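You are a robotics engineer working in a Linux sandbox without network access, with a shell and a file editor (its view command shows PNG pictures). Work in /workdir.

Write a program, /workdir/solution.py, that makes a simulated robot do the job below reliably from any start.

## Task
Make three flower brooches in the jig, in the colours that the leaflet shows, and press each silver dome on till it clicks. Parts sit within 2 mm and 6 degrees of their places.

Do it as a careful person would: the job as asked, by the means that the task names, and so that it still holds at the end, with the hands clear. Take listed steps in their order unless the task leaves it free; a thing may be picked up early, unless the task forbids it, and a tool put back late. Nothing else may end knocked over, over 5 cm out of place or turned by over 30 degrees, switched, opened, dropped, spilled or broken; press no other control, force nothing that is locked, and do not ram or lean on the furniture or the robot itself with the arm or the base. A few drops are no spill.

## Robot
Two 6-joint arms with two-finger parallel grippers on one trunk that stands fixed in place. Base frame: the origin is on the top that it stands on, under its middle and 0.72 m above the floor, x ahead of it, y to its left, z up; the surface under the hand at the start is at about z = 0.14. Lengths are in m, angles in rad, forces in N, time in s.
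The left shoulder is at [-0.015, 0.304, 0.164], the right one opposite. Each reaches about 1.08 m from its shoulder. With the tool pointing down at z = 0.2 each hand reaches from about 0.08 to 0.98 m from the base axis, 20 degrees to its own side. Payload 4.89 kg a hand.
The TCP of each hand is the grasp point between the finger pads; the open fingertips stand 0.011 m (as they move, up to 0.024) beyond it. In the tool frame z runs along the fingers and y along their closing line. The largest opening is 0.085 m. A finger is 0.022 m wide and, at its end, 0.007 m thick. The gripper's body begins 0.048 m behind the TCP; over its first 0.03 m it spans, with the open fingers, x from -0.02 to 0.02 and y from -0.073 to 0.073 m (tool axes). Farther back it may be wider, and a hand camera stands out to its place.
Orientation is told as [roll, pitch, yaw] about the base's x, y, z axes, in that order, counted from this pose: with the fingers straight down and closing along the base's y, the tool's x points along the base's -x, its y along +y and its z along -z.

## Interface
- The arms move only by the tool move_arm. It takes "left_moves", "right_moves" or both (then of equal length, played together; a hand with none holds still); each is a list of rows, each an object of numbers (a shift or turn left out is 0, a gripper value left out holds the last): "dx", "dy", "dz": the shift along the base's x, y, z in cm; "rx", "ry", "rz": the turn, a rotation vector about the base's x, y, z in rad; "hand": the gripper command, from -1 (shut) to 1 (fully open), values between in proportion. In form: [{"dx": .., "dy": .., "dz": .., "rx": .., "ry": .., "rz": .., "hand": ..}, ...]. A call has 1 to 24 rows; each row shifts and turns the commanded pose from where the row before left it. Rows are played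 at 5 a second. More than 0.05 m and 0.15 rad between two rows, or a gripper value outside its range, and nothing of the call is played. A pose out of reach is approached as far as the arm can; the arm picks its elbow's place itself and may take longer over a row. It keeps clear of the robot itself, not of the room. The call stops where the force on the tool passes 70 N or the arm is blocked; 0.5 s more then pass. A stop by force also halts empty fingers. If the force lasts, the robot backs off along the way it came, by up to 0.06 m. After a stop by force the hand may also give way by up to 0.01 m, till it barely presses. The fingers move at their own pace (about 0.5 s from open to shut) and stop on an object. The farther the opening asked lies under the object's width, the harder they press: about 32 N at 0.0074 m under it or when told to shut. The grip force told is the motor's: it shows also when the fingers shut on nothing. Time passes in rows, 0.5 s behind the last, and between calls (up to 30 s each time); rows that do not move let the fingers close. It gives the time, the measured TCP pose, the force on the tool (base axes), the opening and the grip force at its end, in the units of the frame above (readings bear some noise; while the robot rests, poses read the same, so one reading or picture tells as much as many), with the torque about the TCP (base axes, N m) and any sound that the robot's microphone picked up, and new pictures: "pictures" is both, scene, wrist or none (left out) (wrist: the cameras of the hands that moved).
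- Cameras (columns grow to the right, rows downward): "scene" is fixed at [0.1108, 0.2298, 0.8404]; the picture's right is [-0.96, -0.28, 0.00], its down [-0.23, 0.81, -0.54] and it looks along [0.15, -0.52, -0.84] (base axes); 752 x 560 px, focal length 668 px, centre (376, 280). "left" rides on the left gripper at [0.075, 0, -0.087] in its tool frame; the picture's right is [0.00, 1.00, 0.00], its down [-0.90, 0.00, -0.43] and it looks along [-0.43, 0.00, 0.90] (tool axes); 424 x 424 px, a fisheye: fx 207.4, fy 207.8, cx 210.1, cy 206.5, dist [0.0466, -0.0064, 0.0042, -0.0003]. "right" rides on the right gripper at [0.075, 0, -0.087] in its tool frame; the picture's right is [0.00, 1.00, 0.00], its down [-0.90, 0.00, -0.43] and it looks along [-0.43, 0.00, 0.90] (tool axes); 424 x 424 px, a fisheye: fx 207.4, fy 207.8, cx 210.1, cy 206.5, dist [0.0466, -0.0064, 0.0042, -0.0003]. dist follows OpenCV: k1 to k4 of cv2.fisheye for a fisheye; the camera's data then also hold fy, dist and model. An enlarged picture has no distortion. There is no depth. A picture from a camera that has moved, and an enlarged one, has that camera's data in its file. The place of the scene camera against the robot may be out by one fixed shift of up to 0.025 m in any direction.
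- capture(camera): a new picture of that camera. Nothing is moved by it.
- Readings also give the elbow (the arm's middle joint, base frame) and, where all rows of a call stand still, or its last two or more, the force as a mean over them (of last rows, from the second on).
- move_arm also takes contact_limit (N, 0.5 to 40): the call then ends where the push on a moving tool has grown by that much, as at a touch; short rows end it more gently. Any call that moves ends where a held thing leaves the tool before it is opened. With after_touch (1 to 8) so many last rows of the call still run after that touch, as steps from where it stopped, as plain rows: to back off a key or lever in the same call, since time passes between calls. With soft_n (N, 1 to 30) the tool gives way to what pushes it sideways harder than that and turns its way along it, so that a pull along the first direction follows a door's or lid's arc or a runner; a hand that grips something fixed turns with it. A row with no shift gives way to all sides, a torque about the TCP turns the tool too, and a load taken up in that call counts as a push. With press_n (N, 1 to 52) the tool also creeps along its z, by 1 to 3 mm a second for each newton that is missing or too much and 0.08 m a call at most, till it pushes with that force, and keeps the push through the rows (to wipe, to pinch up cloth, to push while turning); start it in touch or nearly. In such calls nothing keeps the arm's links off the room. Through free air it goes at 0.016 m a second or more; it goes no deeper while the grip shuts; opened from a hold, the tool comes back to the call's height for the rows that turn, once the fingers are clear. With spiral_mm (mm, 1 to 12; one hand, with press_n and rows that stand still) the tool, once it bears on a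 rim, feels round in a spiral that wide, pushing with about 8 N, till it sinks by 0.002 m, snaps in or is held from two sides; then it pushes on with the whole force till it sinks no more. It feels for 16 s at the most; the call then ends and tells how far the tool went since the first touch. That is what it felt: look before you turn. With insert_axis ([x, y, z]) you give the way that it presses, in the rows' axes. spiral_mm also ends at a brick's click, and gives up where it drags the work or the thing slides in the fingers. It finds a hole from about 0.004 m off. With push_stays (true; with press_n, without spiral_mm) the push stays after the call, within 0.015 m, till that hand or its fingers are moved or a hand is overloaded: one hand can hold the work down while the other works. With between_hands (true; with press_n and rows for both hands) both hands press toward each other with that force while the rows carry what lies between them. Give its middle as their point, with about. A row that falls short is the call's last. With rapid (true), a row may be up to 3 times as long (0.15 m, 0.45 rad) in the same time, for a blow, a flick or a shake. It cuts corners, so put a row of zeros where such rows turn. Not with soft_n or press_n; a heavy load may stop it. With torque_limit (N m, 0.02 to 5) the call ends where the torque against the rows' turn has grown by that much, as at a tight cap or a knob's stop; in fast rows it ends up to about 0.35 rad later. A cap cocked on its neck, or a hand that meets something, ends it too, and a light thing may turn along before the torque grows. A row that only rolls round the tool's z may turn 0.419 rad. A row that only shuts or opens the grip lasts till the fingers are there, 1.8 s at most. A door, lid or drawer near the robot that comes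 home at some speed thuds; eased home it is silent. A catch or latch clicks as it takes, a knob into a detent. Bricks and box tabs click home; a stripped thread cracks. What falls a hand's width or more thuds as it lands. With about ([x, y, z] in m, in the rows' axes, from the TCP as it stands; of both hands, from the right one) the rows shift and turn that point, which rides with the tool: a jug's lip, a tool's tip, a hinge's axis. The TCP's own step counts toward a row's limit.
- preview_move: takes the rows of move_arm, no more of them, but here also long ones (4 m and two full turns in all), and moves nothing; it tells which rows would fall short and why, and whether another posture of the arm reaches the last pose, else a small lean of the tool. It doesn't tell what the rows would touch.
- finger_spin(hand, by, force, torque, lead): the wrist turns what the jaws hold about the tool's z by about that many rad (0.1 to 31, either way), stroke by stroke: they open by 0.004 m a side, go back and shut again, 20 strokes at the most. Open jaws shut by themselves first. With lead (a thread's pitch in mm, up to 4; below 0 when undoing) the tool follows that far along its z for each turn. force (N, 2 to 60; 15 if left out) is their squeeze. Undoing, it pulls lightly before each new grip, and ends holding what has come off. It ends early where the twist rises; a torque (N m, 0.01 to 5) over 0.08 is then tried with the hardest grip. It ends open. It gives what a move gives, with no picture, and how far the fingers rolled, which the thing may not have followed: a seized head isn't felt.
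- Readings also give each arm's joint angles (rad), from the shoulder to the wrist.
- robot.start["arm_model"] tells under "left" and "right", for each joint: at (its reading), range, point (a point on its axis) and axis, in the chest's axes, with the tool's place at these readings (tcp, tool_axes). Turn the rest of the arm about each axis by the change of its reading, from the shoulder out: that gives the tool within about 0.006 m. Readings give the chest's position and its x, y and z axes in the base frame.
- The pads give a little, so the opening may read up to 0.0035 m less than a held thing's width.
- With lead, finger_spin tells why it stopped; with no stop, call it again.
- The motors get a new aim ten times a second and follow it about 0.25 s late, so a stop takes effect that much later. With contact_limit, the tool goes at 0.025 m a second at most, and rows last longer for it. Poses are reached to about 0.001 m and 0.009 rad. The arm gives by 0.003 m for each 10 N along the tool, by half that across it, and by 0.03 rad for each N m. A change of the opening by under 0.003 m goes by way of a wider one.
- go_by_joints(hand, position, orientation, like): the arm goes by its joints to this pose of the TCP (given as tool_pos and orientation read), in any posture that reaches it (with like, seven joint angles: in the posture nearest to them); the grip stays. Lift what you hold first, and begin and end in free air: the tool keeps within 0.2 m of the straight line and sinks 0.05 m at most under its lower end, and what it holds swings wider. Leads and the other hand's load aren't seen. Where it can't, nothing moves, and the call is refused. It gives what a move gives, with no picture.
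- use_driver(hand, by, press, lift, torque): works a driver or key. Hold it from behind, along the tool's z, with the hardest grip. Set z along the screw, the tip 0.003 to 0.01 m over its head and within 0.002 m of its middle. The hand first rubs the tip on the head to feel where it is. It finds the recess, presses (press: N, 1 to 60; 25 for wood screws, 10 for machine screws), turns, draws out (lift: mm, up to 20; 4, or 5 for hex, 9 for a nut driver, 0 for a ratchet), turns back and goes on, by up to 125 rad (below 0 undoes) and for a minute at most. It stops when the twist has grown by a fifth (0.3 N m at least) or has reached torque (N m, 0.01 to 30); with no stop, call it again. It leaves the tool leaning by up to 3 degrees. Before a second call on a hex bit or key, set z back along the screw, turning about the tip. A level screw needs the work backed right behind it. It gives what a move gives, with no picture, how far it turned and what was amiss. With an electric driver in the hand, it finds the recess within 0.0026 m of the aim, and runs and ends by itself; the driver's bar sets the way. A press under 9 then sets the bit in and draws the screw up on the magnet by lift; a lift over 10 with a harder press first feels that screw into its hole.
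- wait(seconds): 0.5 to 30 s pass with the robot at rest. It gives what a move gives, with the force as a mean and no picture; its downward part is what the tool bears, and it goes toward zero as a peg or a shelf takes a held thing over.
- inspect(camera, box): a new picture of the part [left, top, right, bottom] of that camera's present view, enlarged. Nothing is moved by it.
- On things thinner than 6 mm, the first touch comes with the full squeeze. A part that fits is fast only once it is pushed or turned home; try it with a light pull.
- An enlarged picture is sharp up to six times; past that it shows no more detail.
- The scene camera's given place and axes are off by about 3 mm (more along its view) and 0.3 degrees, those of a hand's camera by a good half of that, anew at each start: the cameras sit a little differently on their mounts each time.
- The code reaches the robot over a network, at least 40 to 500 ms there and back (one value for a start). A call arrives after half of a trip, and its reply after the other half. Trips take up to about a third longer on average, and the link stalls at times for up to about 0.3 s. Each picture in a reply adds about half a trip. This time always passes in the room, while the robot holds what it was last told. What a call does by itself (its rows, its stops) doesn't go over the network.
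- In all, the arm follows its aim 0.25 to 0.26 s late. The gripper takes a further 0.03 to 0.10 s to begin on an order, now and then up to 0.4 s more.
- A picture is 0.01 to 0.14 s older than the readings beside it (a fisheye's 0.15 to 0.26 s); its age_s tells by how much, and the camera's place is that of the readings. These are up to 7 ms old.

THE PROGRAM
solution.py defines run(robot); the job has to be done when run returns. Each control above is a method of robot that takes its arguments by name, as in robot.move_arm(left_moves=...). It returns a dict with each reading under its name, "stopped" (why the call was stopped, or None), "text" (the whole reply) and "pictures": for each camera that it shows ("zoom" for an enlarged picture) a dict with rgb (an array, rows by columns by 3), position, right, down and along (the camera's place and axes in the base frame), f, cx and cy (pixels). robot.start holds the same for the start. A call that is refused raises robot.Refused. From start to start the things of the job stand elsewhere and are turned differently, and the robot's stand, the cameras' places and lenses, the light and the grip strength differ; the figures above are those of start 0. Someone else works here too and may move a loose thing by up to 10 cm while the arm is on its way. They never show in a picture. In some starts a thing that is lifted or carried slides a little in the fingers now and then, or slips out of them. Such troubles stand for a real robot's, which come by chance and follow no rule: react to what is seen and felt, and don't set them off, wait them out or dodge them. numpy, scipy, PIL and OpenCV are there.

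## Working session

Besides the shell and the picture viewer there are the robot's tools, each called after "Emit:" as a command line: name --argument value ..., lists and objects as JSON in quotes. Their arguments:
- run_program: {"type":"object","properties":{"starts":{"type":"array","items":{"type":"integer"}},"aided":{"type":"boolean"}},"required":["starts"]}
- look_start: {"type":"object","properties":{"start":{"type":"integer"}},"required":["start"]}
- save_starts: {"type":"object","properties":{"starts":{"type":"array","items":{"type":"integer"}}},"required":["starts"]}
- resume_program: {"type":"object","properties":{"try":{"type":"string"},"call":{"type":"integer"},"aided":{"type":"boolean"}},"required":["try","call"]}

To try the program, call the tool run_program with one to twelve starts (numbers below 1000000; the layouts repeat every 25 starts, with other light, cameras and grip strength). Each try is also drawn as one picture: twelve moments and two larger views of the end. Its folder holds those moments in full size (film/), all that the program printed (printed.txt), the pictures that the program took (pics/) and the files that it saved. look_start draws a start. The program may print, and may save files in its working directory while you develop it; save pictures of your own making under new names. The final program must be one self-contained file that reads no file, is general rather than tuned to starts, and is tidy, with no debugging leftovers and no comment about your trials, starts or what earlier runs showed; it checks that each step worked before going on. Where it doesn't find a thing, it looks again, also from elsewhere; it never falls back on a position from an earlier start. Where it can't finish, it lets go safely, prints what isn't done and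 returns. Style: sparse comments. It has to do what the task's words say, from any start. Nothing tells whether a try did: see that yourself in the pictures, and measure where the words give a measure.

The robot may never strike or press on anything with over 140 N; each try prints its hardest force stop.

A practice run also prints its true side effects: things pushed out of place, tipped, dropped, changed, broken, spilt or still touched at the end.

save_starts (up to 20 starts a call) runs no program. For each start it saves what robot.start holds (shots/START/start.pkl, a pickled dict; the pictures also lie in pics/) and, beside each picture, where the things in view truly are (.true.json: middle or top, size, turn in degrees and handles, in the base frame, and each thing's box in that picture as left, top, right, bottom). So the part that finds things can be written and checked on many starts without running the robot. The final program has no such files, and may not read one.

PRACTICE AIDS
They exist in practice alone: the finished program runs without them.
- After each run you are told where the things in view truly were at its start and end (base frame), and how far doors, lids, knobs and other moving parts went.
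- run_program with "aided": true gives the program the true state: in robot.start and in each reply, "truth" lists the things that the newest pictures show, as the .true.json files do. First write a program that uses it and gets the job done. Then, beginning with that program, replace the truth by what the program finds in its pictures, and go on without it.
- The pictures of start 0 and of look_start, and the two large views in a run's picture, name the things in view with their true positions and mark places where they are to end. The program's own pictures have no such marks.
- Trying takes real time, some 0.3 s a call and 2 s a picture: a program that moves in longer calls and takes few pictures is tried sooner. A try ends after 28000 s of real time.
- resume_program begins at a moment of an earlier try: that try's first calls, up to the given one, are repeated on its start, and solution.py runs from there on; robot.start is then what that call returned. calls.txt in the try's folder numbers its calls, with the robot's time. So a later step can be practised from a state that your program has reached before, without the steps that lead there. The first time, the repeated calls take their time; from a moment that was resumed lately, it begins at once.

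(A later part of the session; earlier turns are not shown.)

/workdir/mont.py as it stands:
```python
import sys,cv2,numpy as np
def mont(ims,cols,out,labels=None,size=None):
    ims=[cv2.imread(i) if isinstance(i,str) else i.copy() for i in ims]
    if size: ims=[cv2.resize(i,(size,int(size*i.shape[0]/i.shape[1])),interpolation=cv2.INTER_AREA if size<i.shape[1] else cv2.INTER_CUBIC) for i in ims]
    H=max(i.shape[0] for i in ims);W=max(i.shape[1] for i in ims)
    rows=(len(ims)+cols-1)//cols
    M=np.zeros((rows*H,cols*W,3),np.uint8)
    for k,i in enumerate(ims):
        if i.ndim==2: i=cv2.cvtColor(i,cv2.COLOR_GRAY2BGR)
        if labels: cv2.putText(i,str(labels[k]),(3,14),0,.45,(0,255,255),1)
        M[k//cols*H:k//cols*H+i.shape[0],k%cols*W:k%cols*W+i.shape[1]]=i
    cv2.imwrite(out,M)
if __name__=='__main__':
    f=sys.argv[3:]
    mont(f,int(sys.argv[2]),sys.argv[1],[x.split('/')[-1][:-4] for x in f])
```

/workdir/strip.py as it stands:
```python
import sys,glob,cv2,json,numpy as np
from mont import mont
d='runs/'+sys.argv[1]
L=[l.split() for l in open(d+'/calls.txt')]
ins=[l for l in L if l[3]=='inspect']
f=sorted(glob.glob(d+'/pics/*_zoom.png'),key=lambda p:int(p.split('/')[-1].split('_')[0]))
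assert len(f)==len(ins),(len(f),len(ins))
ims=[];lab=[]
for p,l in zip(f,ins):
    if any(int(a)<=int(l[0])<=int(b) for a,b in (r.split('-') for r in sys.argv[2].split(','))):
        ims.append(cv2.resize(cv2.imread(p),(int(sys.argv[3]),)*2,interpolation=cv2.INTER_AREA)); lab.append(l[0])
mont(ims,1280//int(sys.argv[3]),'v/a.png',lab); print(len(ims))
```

```bash
cd /workdir && cat solution.py | tail -c +28700 | head -c 29500
```

```text
ot in self.robot.preview_move(right_moves=rows)['text']

    def look_at(self, points):
        """An enlarged picture of the part of the fisheye's view that holds these points."""
        local = (points - self.position - self.axes @ self.mount) @ self.axes @ self.mount_axes
        off_axis = np.hypot(local[:, 0], local[:, 1]) + 1e-9
        angle = np.arctan2(off_axis, local[:, 2])
        radius = angle * np.polyval([*self.lens['dist'][::-1], 1], angle ** 2)
        pixels = self.lens['f'] * local[:, :2] * (radius / off_axis)[:, None] + [self.lens['cx'], self.lens['cy']]
        size = np.array(self.lens['rgb'].shape[1::-1])
        low = np.clip(pixels.min(0), 0, size - 24)
        high = np.clip(pixels.max(0), low + 24, size)
        reply = self.robot.inspect(camera='right', box=[int(v) for v in (*low, *high)])
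        return View(reply['pictures']['zoom'], self.fix)

    def look(self, centre, radius):
        return self.look_at(arc(radius, 0, count=16)[:, :3] + centre)

    def look_down(self, centre, radius, stand):
        """Look at a place with the hand at `stand` from it, or as near to that as the arm can come."""
        stand = np.array([centre[0], centre[1], 0]) + stand
        low = stand[2] < .25
        stand += heading(self.bearing(stand)) * max(0, (.25 if low else .19) - apart(stand, self.base))
        if low:
            stand[0] = min(stand[0], LOW_REACH)
        self.rise(.16)
        self.go(stand, 0.)
        return self.look(centre, radius)


class Bench:
    """What the hand camera has shown of the table, the jig and the loose parts."""

    def __init__(self, arm):
        self.arm = arm
        self.parts = []
        self.stacks = [[] for _ in POCKETS]
        self.table = np.zeros(MAP.shape[:2], bool)
        self.blue = np.zeros(MAP.shape[:2], bool)
        self.space = None
        self.jig, self.jig_yaw = None, 0.

    @property
    def fitted(self):
        return [part for stack in self.stacks for part in stack]

    def pocket(self, index):
        return self.jig + turned(POCKETS[index], self.jig_yaw)

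    def from_jig(self, points):
        """Distance to the jig's outline, below zero inside it."""
        beyond = np.abs(turned(points - self.jig, -self.jig_yaw)[..., :2]) - JIG_HALF
        return np.linalg.norm(np.maximum(beyond, 0), axis=-1) + np.minimum(beyond.max(-1), 0)

    def floor(self, points):
        """The height of the table, jig or brooch under these points."""
        in_pocket = np.any([apart(points, self.pocket(index)) < .016 for index in range(len(POCKETS))], 0)
        heights = [(self.from_jig(points) < -.003) * np.where(in_pocket, BACK.seat, JIG_TOP)]
        heights += [(apart(points, part.position) < .75 * part.kind.radius) * (part.kind.seat + .008)
                    for part in self.fitted]
        return np.max(heights, 0)

    def survey(self, tiles, height=.27):
        for x, y in tiles:
            self.scan(np.array([x, y, 0]), height)

    def scan(self, centre, height):
        """Look down on a patch of the table and enlarge whatever might be a part."""
        half = .5 * (height + .09)
        view = self.arm.look_down(centre, half, (.075, 0, height))
        plain = self.map_table(view)
        for guess in candidates(view, centre + .007 * UP, half + .02, upright_shapes(), .42) * [1, 1, 0]:
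            if plain[cell_of(guess + arc(.036, 0)[:, :3])].mean() > .3 and self.room(guess) > .004:
                self.identify(guess, half / 3)

    def find_fallen(self, lost, place):
        """Look for a part that may lie anyhow and on anything near `place`."""
        arm, kind, centre = self.arm, lost.kind, np.array([place[0], place[1], JIG_TOP])
        self.forget(lost)
        self.measure_space()
        arm.grip(.07)
        wide = arm.look_down(centre, .15, (.075, 0, .2))
        known = self.parts + [part for part in self.fitted if part.kind is kind or not kind.petal]
        taken = [wide.at_height(part.position + WAIST * UP, JIG_TOP) for part in known]
        shapes = [fallen_outline(kind, UP, np.zeros(3), attitude) for row in attitudes(kind) for attitude in row]
        guesses = [guess for guess in candidates(wide, centre, .16, shapes, .25)
                   if self.space[cell_of(guess)] > -.01 and all(apart(guess, spot) > .008 for spot in taken)]
        found = []
        for guess in guesses[:20]:
            views = [arm.look_down(guess, .045, (.03, aside, .165)) for aside in (-.08, .08)]
            ray = np.array([wide.at_height(guess, z) for z in np.arange(.004, .046, .002)])
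            part = fit_fallen(views, kind, ray, self.floor)
            new = all(apart(part.position, other.position) > .006 for other in known)
            on_bare_ground = self.space[cell_of(part.position)] > -.003
            least = kind.proof - (.13 if self.room(part.position * [1, 1, 0]) > .02 else .04)
            if new and on_bare_ground and part.score > least and part.colour == lost.colour:
                found.append(part)
                if part.score > kind.proof + .08:
                    break
        if found:
            part = max(found, key=lambda fit: fit.score)
            if part.mislaid:
                part.tried = lost.tried
            else:
                part.position[2], part.axis = 0, UP
            self.parts.append(part)

    def map_table(self, view):
        """Add the wide plain areas that join up with the known table."""
        colours = view.sample(tint(cv2.GaussianBlur(view.rgb, (0, 0), 1.3)), MAP)
        steepness = np.sqrt(sum((g * g).sum(2) for g in gradients(colours)))
        plain = (steepness < .044) & view.covers(MAP)
        labels, count = ndimage.label(ndimage.binary_erosion(plain, iterations=2))
        shared = np.bincount(labels[self.table if self.table.any() else plain], minlength=count + 1)
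        shared[0] = 0
        joined = shared > (400 if self.table.any() else shared.max() - 1)
        self.table |= ndimage.binary_dilation(joined[labels], iterations=2)
        top = tint(view.sample(view.rgb, MAP + JIG_TOP * UP))
        self.blue |= (top[..., 2] < -.25) & (top[..., 1] < 0) & view.covers(MAP + JIG_TOP * UP)
        return plain

    def identify(self, guess, radius):
        view = self.arm.look(guess + .008 * UP, radius)
        part = max((fit_part(view, kind, guess, .006) for kind in KINDS), key=lambda p: p.score)
        if part.seen:
            self.parts.append(part)
            self.table |= apart(MAP, part.position) < part.kind.radius + .012

    def forget(self, part):
        self.parts = [other for other in self.parts if other is not part]

    def blue_oblongs(self):
        """The places and yaws at which the jig's shape best fits what looked blue."""
        yaws, scores = np.radians(np.arange(-90, 90, 3)), []
        for yaw in yaws:
            gap = (np.abs(turned(lattice(.14, CELL), -yaw)[..., :2]) - JIG_HALF).max(-1)
            inner, outer = gap < 0, np.abs(gap - .01) < .01
            scores.append(cv2.filter2D(np.float32(self.blue), -1, inner / inner.sum() - outer / outer.sum()))
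        best = ndimage.gaussian_filter(np.max(scores, 0), 2) * (MAP[..., 0] < .5)
        peaks = (best == ndimage.maximum_filter(best, 15)) & (best > .3)
        order = np.argsort(-best[peaks])[:3]
        return zip(MAP[peaks][order], yaws[np.argmax(scores, 0)][peaks][order])

    def jig_sightings(self):
        """A close view, position and yaw for each blue oblong that proves to be the jig."""
        for centre, yaw in self.blue_oblongs():
            view = self.arm.look_down(centre + JIG_TOP * UP, .125, (.04, 0, .15))
            yaws = yaw + np.add.outer([0, PI], np.arange(-5, 6) * .015).ravel()
            position, yaw, score = fit_jig(view, centre, yaws, .016)
            if score > .45:
                yield view, position, yaw

    def find_jig(self):
        """Find the jig, and use it to calibrate the hand camera."""
        arm = self.arm
        for view, position, yaw in self.jig_sightings():
            views = [view]
            for turn, height in ((1.3, .1), (2.4, .12), (-1.3, .1), (0, .075)):
                arm.go(position + .04 * heading(turn) + height * UP, turn)
                views.append(arm.look(position + JIG_TOP * UP, .115))
            fix, position, yaw, score = calibrate(views, position, yaw)
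            if score > .55:
                arm.fix, self.jig, self.jig_yaw = fix, position, yaw
                self.table |= (self.from_jig(MAP) < .014) | (apart(MAP, arm.base) < .11)
                self.parts = [part for part in self.parts if self.from_jig(part.position) > 0]
                return True
        return False

    def follow_jig(self):
        """Find the jig again after it has been shifted."""
        self.blue[:] = False
        self.map_table(self.arm.look_down(self.jig, .24, (.075, 0, .27)))
        _, position, yaw = next(self.jig_sightings(), (None, self.jig, self.jig_yaw))
        for part in self.fitted:
            part.position = position + turned(part.position - self.jig, yaw - self.jig_yaw)
        self.jig, self.jig_yaw = position, yaw
        self.table |= self.from_jig(MAP) < .014

    def measure_space(self):
        """Map the distance to the nearest place that is not known to be table, and so may be tall."""
        table = ndimage.binary_closing(self.table, iterations=2)
        self.space = CELL * (ndimage.distance_transform_edt(table) - ndimage.distance_transform_edt(~table))

    def room(self, points, ignore=None):
        """Distance to the nearest part or, for points lower than its top, the jig."""
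        room = np.ones(points.shape[:-1])
        if self.jig is not None:
            room = np.where(points[..., 2] < .75 * JIG_TOP, self.from_jig(points), room)
        for part in self.parts + self.fitted:
            if part is not ignore:
                room = np.minimum(room, apart(points, part.position) - part.kind.radius)
        return room

    def crowding(self, grasp, part):
        """A cost for how near the fingers and the hand come to other things."""
        axes, reach = frame(grasp.yaw, grasp.pitch), grasp.width / 2 + .02
        fingers = [(x, s * reach, tip_length(grasp.width)) for x in (-.011, 0, .011) for s in (-1, 1)]
        fingers, hand = (grasp.position + points @ axes.T for points in (np.array(fingers), HAND))
        room = self.room(fingers, part).min()
        return (150 * max(0, .01 - room) + 400 * max(0, -room)
                + 30 * max(0, .005 - self.space[cell_of(fingers)].min())
                + 8000 * max(0, .003 - self.space[cell_of(hand[hand[:, 2] < .16])].min()) ** 2)

    def grasps(self, part):
        """Ways to take a part, best first: upright where the arm reaches, else leaning in."""
        self.measure_space()
        distance, bearing = apart(part.position, self.arm.base), self.arm.bearing(part.position)
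        options = []
        for pitch in np.radians([0, 15, 25, 35, 45, 52]):
            yaws = bearing + np.radians(np.arange(-110, 111, 10))
            if part.kind.petal and not part.tipped:
                yaws = part.yaw + (0 if pitch else PI / 2) + np.arange(10) * FIFTH / 2
            insets = (-.002, .004, .01) if pitch and part.kind is BACK else (0,)
            if part.tipped:
                insets = (.004, 0, -.004) if pitch and part.kind is DOME else (0, .004, -.004)
            for yaw in yaws:
                swing = wrap(yaw - bearing - (.3 if pitch else 0))
                wrist = abs(distance + HAND_LENGTH * math.sin(pitch) * np.exp(1j * swing))
                if wrist < UPRIGHT_REACH or abs(swing) > 2:
                    continue
                setbacks = sum(abs(wrap(yaw - old.yaw)) + 2 * abs(pitch - old.pitch) < .45
                               for old in part.tried)
                axis = frame(yaw, pitch).T @ part.axis
                unhandy = 12 * axis[1] ** 2 + 5 * max(0, righting(axis)[1] - .6)
                for inset in insets:
                    cost = 3 * pitch + (.3 + pitch) * abs(swing) + 40 * abs(inset - insets[0]) + setbacks + unhandy
                    options.append((cost + self.crowding(grasp_on(part, yaw, pitch, inset), part), yaw, pitch, inset))
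        return [option[1:] for option in sorted(options)]

    def open_spot(self, near, room, pitch=0.):
        """A place in an upright hand's reach with this much bare room, and the yaw for a hand leaning over it."""
        self.measure_space()
        spots = MAP[::5, ::5].reshape(-1, 3)
        yaws = np.arctan2(*(spots - self.arm.base).T[1::-1]) + (.3 if pitch else 0)
        outward = np.column_stack([np.cos(yaws), np.sin(yaws), 0 * yaws])
        reach = apart([spots, spots + HAND_LENGTH * math.sin(pitch) * outward], self.arm.base).min(0)
        overhang = spots + 1.4 * HAND_LENGTH * abs(math.sin(pitch)) * outward
        cost = (apart(spots, near) + 10 * np.maximum(room - self.room(spots), 0)
                + 4 * np.maximum(.12 - self.space[cell_of(spots)], 0)
                + 10 * np.maximum(-self.space[cell_of(overhang)], 0)
                + 50 * np.maximum(UPRIGHT_REACH + .022 - reach, 0))
        if pitch < -.4:
            camera = spots - .13 * outward
            cost += 10 * np.maximum(.04 - self.room(camera), 0)
        return spots[cost.argmin()], yaws[cost.argmin()]


class Job:
    def __init__(self, robot):
        self.arm = Arm(robot)
        self.bench = Bench(self.arm)
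        self.design = None
        self.clicks = [False for _ in POCKETS]
        self.askew = [[] for _ in POCKETS]

    def prepare(self):
        self.arm.park_left()
        self.arm.rise(.28)
        self.bench.survey(TILES)
        if not self.bench.find_jig():
            self.bench.survey(MORE_TILES)
            if not self.bench.find_jig():
                raise Unfinished('the jig was not found')
        self.design = self.read_leaflet()

    def read_leaflet(self):
        arm = self.arm
        for ahead, aside in ((.42, -.05), (.44, -.16), (.42, .08), (.38, -.3), (.38, .22)):
            arm.go([ahead, self.bench.jig[1] + aside, .2], 0., -.75)
            wide = arm.look(arm.position + [.16, 0, -.14], .2)
            for corners in panels(wide):
                middle = corners.mean(0)
                around = middle + .7 * np.ptp(corners, axis=0).max() * arc(1, 0)[:, :2]
                close = arm.look_at(wide.eye + .3 * wide.rays(around))
                for score, flowers in (read_panel(close, c) for c in panels(close)):
                    if score > .6 and len({part.colour for pair in flowers for part in pair.values()}) == 6:
                        return flowers
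        raise Unfinished('the leaflet could not be read')

    def wanted(self, kind, index):
        """Colour and yaw that the leaflet shows for a flower."""
        shown = self.design[index].get(kind)
        return (shown.colour, shown.yaw + self.bench.jig_yaw) if shown else ('', 0.)

    def locate(self, kind, index):
        bench, colour = self.bench, self.wanted(kind, index)[0]
        for tile in (*MORE_TILES, *TILES, None):
            known = [part for part in bench.parts
                     if part.kind is kind and part.colour == colour and len(part.tried) < 8]
            if known:
                return min(known, key=lambda part: apart(part.position, bench.pocket(index)) - part.mislaid)
            if tile:
                bench.survey([tile])
        raise Unfinished(f'no {colour} {kind.name} was found'.replace('  ', ' '))

    def pick_up(self, part):
        """Take a part after a close look; False if it has to be tried again."""
        arm, bench = self.arm, self.bench
        way = next((way for way in bench.grasps(part)[:40] if arm.reaches(grasp_on(part, *way))), None)
        if way is None:
            bench.forget(part)
            return False
        grasp = grasp_on(part, *way)
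        hemmed_in = bench.space[cell_of(part.position)] < .11
        arm.grip(grasp.width + .016)
        arm.go(grasp.raised(.13 if hemmed_in else .06), grasp.yaw, grasp.pitch)
        if hemmed_in and not arm.go(grasp.raised(.06), grasp.yaw, grasp.pitch, step=.004, contact_limit=5):
            part.tried.append(grasp)
            arm.rise(.16)
            return False
        if not part.mislaid:
            sight = fit_part(arm.look(part.position, .045), part.kind, part.position, .012)
            if not sight.seen:
                bench.forget(part)
                arm.rise(.16)
                bench.scan(part.position, .2)
                return False
            turn = wrap(sight.yaw - part.yaw, FIFTH) if part.kind.petal else 0.
            changed = apart(sight.position, part.position) > .007 or abs(turn) > .1 or sight.colour != part.colour
            part.position, part.yaw, part.colour = sight.position, sight.yaw, sight.colour
            if changed:
                arm.rise(.16 if hemmed_in else .09)
                return False
            grasp = grasp_on(part, way[0] + turn, *way[1:])
        part.tried.append(grasp)
        if not self.seize(part, grasp):
            arm.rise(.16 if hemmed_in or part.mislaid else .09)
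            if part.mislaid:
                bench.find_fallen(part, part.position)
            return False
        bench.forget(part)
        arm.go(grasp.raised(CARRY - part.position[2] + .025 * part.tipped), grasp.yaw, grasp.pitch, step=.02)
        if hemmed_in and not grasp.pitch:
            arm.go(bench.open_spot(part.position, 0)[0] + arm.position[2] * UP, grasp.yaw, step=.03)
        return True

    def seize(self, part, grasp):
        """Lower the open fingers round a part, shut them and see how it lies between them."""
        arm, pose = self.arm, (grasp.yaw, grasp.pitch)
        heights = (.03, .008 if part.tipped else .003)
        if not all(arm.go(grasp.raised(height), *pose, step=.004, contact_limit=5) for height in heights):
            return False
        arm.settle(grasp.position, *pose, within=.0009, level=.0004, contact_limit=6)
        if arm.position[2] > grasp.position[2] + .003:
            return False
        arm.grip(grasp.width - .009)
        if abs(arm.opening - grasp.width) > .003:
            arm.grip(grasp.width + .016)
            return False
        sight = fit_part(arm.look(part.position + .008 * UP, part.kind.radius + .016), part.kind, part.position, .003)
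        if sight.score < .5 or part.tipped:
            sight = part
        offset = arm.axes.T @ (sight.position - arm.position)
        if not part.kind.petal:
            offset[1] = 0
        arm.hold = Hold(part, grasp, offset, arm.axes.T @ part.axis, sight.yaw - arm.yaw, arm.opening)
        return True

    def set_down(self):
        """Stand the held part on a bare place, where an upright hand can take it."""
        arm, hold = self.arm, self.arm.hold
        pitch = righting(hold.axis)[0] if hold.part.tipped else hold.grasp.pitch
        spot, yaw = self.bench.open_spot(arm.load, .07, pitch)
        goal = spot - frame(yaw, pitch) @ hold.offset
        arm.go(goal + max(CARRY, arm.load[2]) * UP, yaw, pitch, step=.03)
        arm.go(goal + .012 * UP, yaw, pitch, step=.006, contact_limit=4)
        arm.shift(goal[2] - .003 - arm.position[2], step=.0015, contact_limit=3)
        part = Part(hold.part.kind, arm.load * [1, 1, 0], arm.yaw + hold.turn, 1, hold.part.colour)
        self.bench.parts.append(part)
        arm.let_go(.012)
        arm.rise(goal[2] + .06)
        if hold.part.mislaid:
            part.tried = hold.part.tried
            self.bench.find_fallen(part, spot)

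    def sight_jig(self, view):
        """How far a close view puts the jig from its known place, and how sure that is."""
        position, _, score = fit_jig(view, self.bench.jig, [self.bench.jig_yaw], .003)
        return (position - self.bench.jig) * (score > .4), score

    def track(self, view):
        """Allow for a part that has slid down in the fingers; a back is too well hidden by them."""
        arm, hold = self.arm, self.arm.hold
        if hold.part.kind is not BACK:
            sight = fit_part(view, hold.part.kind, arm.load - .001 * UP, .005, np.array([arm.axes[:, 1], UP]))
            if sight.score > .42:
                hold.offset, hold.turn = arm.axes.T @ (sight.position - arm.position), sight.yaw - arm.yaw

    def fit(self, index):
        """Lower the held part into its pocket or onto its post; False if it would not go."""
        arm, hold, kind = self.arm, self.arm.hold, self.arm.hold.part.kind
        target, square = self.bench.pocket(index), wrap(self.bench.jig_yaw, PI)

        def pose(height):
            yaw = square + (wrap(self.wanted(kind, index)[1] - hold.turn - square, FIFTH) if kind.petal else 0)
            return target + height * UP - frame(yaw) @ hold.offset, yaw

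        def lower(height, force=6):
            return arm.shift(height - arm.load[2], step=.001, contact_limit=force)

        arm.go(*pose(CARRY), step=.03)
        arm.go(*pose(kind.entry + .009))
        view = arm.look(arm.load - .012 * heading(arm.yaw), .05)
        shift, score = self.sight_jig(view)
        if score < .25:
            arm.rise(pose(CARRY)[0][2])
            return False
        target += shift
        self.track(view)
        arm.go(*pose(kind.entry + .002), step=.001, contact_limit=4)
        arm.clicked = False
        misses = []
        while len(misses) < 18:
            height = arm.load[2] + (.0015 if misses else 0)
            goal, yaw = pose(height)
            arm.settle(goal + next_aim(misses, kind.entry), yaw, contact_limit=4)
            if lower(min(height, kind.entry) - .004) or arm.load[2] < kind.entry - .0025:
                break
            misses.append(arm.load - target)
        if kind is DOME:
            for force in (13, 25):
                if not arm.clicked and arm.load[2] < kind.entry:
                    lower(kind.seat - .008, force)
            self.clicks[index] = arm.clicked
        else:
            lower(kind.seat - .003)
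        if arm.load[2] > kind.entry - .0015:
            arm.rise(pose(CARRY)[0][2])
            return False
        arm.shift(.002 if kind is DOME else .0005)
        if kind is not DOME:
            goal, yaw = pose(arm.load[2])
            arm.settle(goal + next_aim(misses, kind.entry), yaw, within=.0008, contact_limit=4)
        arm.let_go()
        return True

    def press(self, index):
        """Press a dome home with the shut fingertips."""
        arm, pocket = self.arm, self.bench.pocket(index)
        arm.grip(0)
        arm.go(pocket + (.058 + tip_length(0)) * UP)
        arm.settle(pocket + (.054 + tip_length(0)) * UP, arm.yaw, contact_limit=4)
        arm.clicked = False
        arm.shift(-.018, step=.001, contact_limit=25)
        self.clicks[index] = arm.clicked
        arm.rise(.1)

    def examine(self, index, again=True):
        """Look at a pocket from above; the view and the pocket's middle in it."""
        arm, pocket, square = self.arm, self.bench.pocket(index), wrap(self.bench.jig_yaw, PI)
        arm.rise(.09)
        arm.go(pocket + .03 * heading(square) + .1 * UP, square)
        view = arm.look(pocket + .025 * UP, .045)
        shift, score = self.sight_jig(view)
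        if score < .5 and again:
            self.bench.follow_jig()
            return self.examine(index, False)
        return view, pocket + shift

    def straighten(self, part, error):
        arm = self.arm
        yaw = wrap(part.yaw + PI / 2 - error / 2, FIFTH / 2) + error / 2
        grasp = grasp_on(part, yaw)
        arm.grip(grasp.width + .012)
        arm.go(grasp.raised(.04), yaw)
        if self.seize(part, grasp):
            arm.go(part.position - frame(yaw - error) @ arm.hold.offset, yaw - error)
            arm.let_go()

    def sits(self, kind, index):
        """Whether a part is in its brooch; on the way, set right what is askew or loose."""
        for last in (False, False, False, True):
            view, pocket = self.examine(index)
            part = fit_part(view, kind, pocket + kind.seat * UP, .004)
            if not part.seen or apart(part.position, pocket) > .0025 or part.colour != self.wanted(kind, index)[0]:
                return False
            flowers = [fit_part(view, flower, pocket + flower.seat * UP, .003)
                       for flower in (LARGE, SMALL) if flower.seat <= kind.seat]
            errors = [(flower, wrap(flower.yaw - self.wanted(flower.kind, index)[1], FIFTH)) for flower in flowers]
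            self.askew[index] = [(flower, error) for flower, error in errors if abs(error) > math.radians(3.5)]
            loose = kind is DOME and not self.clicks[index]
            if last or not (self.askew[index] or loose):
                return True
            if self.askew[index]:
                self.straighten(*self.askew[index][0])
            else:
                self.press(index)

    def recheck(self, index):
        """Make sure of the jig and of a brooch's top part."""
        stack = self.bench.stacks[index]
        if not stack:
            self.examine(index)
        elif not self.sits(stack[-1].kind, index):
            self.bench.find_fallen(stack.pop(), self.bench.pocket(index))

    def add(self, kind, index):
        """One try at adding the next part to a brooch."""
        arm, bench = self.arm, self.bench
        part = self.locate(kind, index)
        try:
            if not self.pick_up(part):
                return
            if arm.hold.grasp.pitch or part.mislaid:
                self.set_down()
                return
            if not self.fit(index):
                self.set_down()
                self.recheck(index)
                return
        except Lost:
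            arm.let_go(.02)
        place = arm.position
        if apart(place, bench.pocket(index)) < .03 and self.sits(kind, index):
            bench.stacks[index].append(Part(kind, bench.pocket(index) + kind.seat * UP, 0., 1., part.colour))
        else:
            bench.find_fallen(part, place)

    def build(self, index, height):
        stack, tries = self.bench.stacks[index], 0
        while len(stack) < height:
            tries += 1
            if tries > 20:
                raise Unfinished(f'its {KINDS[len(stack)].name} could not be fitted')
            try:
                self.add(KINDS[len(stack)], index)
            except (Lost, Blocked):
                self.withdraw()

    def verify(self, index):
        self.recheck(index)
        self.build(index, len(KINDS))
        if not self.clicks[index]:
            raise Unfinished('its dome did not click home')
        if self.askew[index]:
            raise Unfinished('a flower is askew')

    def assemble(self):
        steps = [partial(self.build, height=layer + 1) for layer in range(len(KINDS))] + [self.verify]
        brooches = list(range(len(POCKETS)))
        for step in steps:
            for index in brooches.copy():
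                try:
                    step(index)
                except Unfinished as reason:
                    print(f'Brooch {index + 1} is not done: {reason}.')
                    brooches.remove(index)

    def withdraw(self):
        """Put down whatever is held and raise the hand clear."""
        arm = self.arm
        with suppress(Lost, Blocked):
            if arm.hold:
                arm.rise(arm.position[2] + CARRY - arm.load[2])
                self.set_down()
        with suppress(Blocked):
            arm.let_go(.012)
            arm.rise(.22)


def run(robot):
    job = Job(robot)
    try:
        job.prepare()
        job.assemble()
    except (Unfinished, Lost, Blocked, robot.Refused) as reason:
        print(f'The brooches are not done: {reason}.')
    with suppress(robot.Refused):
        job.withdraw()
```

```bash
cd /workdir && cat solution.py | tail -c +58200; ls runs | tail -30
```

```text
032_start2508
033_start2102
033_start2406
033_start2508
033_start731
034_start4000
034_start4101
034_start4204
034_start4307
034_start4409
034_start4510
034_start4612
034_start4714
034_start4817
034_start4921
034_start5023
034_start5124
035_start5023
036_start6015
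036_start6123
036_start6202
036_start6305
036_start6406
036_start6508
036_start6613
036_start6716
036_start6818
036_start6919
036_start7020
036_start7122
```

```bash
cd /workdir && python strip.py 036_start6406 84-112,250-275 160
```

```text
14
```

View /workdir/v/a.png

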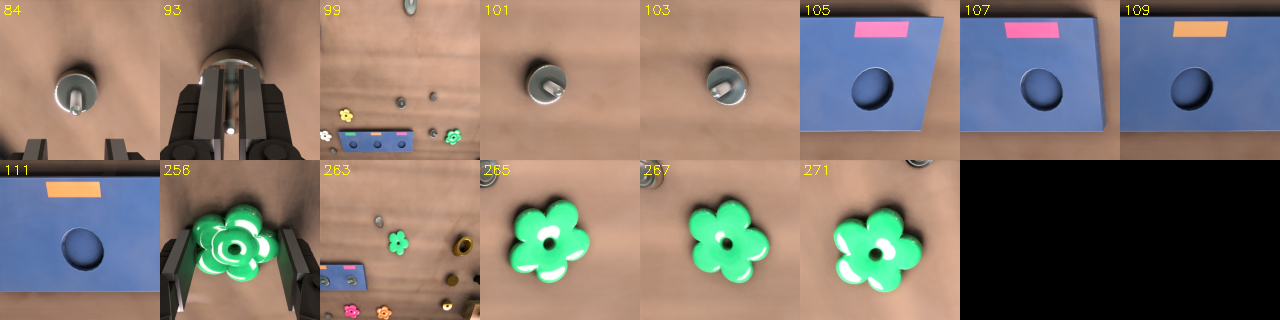

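```bash
cd /workdir && sed -n '80,125p;245,280p' runs/036_start6406/calls.txt | cut -c1-220; ls runs/036_start6406; cat runs/036_start6406/printed.txt
```

```text
80 90.3 s move_arm
81 90.6 s preview_move
82 91.6 s move_arm
83 93.5 s move_arm
84 93.6 s inspect
85 96.1 s move_arm
86 98.1 s move_arm
87 99.0 s move_arm
88 99.8 s move_arm
89 100.7 s move_arm
90 101.5 s move_arm
91 102.4 s move_arm
92 103.5 s move_arm
93 103.6 s inspect
94 105.0 s move_arm
95 106.0 s move_arm
96 107.3 s move_arm
97 108.8 s move_arm
98 111.0 s move_arm
99 111.2 s inspect
100 113.1 s move_arm
101 113.3 s inspect
102 114.8 s move_arm
103 115.0 s inspect
104 127.8 s move_arm
105 128.0 s inspect
106 129.9 s move_arm
107 130.0 s inspect
108 143.3 s move_arm
109 143.4 s inspect
110 145.1 s move_arm
111 145.3 s inspect
112 157.7 s move_arm
113 157.8 s inspect
114 159.5 s move_arm
115 159.7 s inspect
116 172.7 s move_arm
117 172.9 s inspect
118 174.6 s move_arm
119 174.7 s inspect
120 188.8 s move_arm
121 189.0 s inspect
122 190.7 s move_arm
123 190.8 s inspect
124 203.3 s move_arm
125 203.4 s inspect
245 395.3 s move_arm
246 399.6 s move_arm
247 399.7 s inspect
248 402.0 s move_arm
249 404.1 s move_arm
250 404.9 s move_arm
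251 405.8 s move_arm
252 406.6 s move_arm
253 407.5 s move_arm
254 408.4 s move_arm
255 410.1 s move_arm
256 410.2 s inspect
257 411.6 s move_arm
258 412.7 s move_arm
259 413.8 s move_arm
260 414.9 s move_arm
261 416.5 s move_arm
262 419.2 s move_arm
263 419.3 s inspect
264 422.8 s move_arm
265 422.9 s inspect
266 424.7 s move_arm
267 424.8 s inspect
268 443.8 s preview_move
269 444.9 s move_arm
270 447.6 s move_arm
271 447.8 s inspect
272 450.2 s move_arm
273 452.2 s move_arm
274 453.1 s move_arm
275 454.0 s move_arm
276 454.8 s move_arm
277 456.4 s move_arm
278 456.5 s inspect
279 458.0 s move_arm
280 460.7 s move_arm
calls.txt
film
film.png
pics
printed.txt
solution.py
```

```bash
cd /workdir && python strip.py 036_start6123 122-141,222-242 128 && cp v/a.png v/s1.png && python strip.py 036_start6508 110-128,205-224 128 && cp v/a.png v/s2.png && python strip.py 036_start6613 146-166 128 && cp v/a.png v/s3.png && python strip.py 036_start6818 312-334 128 && cp v/a.png v/s4.png && python -c "
import cv2,numpy as np
ims=[cv2.imread(f'v/s{i}.png') for i in range(1,5)]
w=max(i.shape[1] for i in ims)
ims=[np.pad(i,((0,8),(0,w-i.shape[1]),(0,0)),constant_values=255) for i in ims]
cv2.imwrite('v/slips036.png',np.vstack(ims))"
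```

```text
9
10
5
5
```

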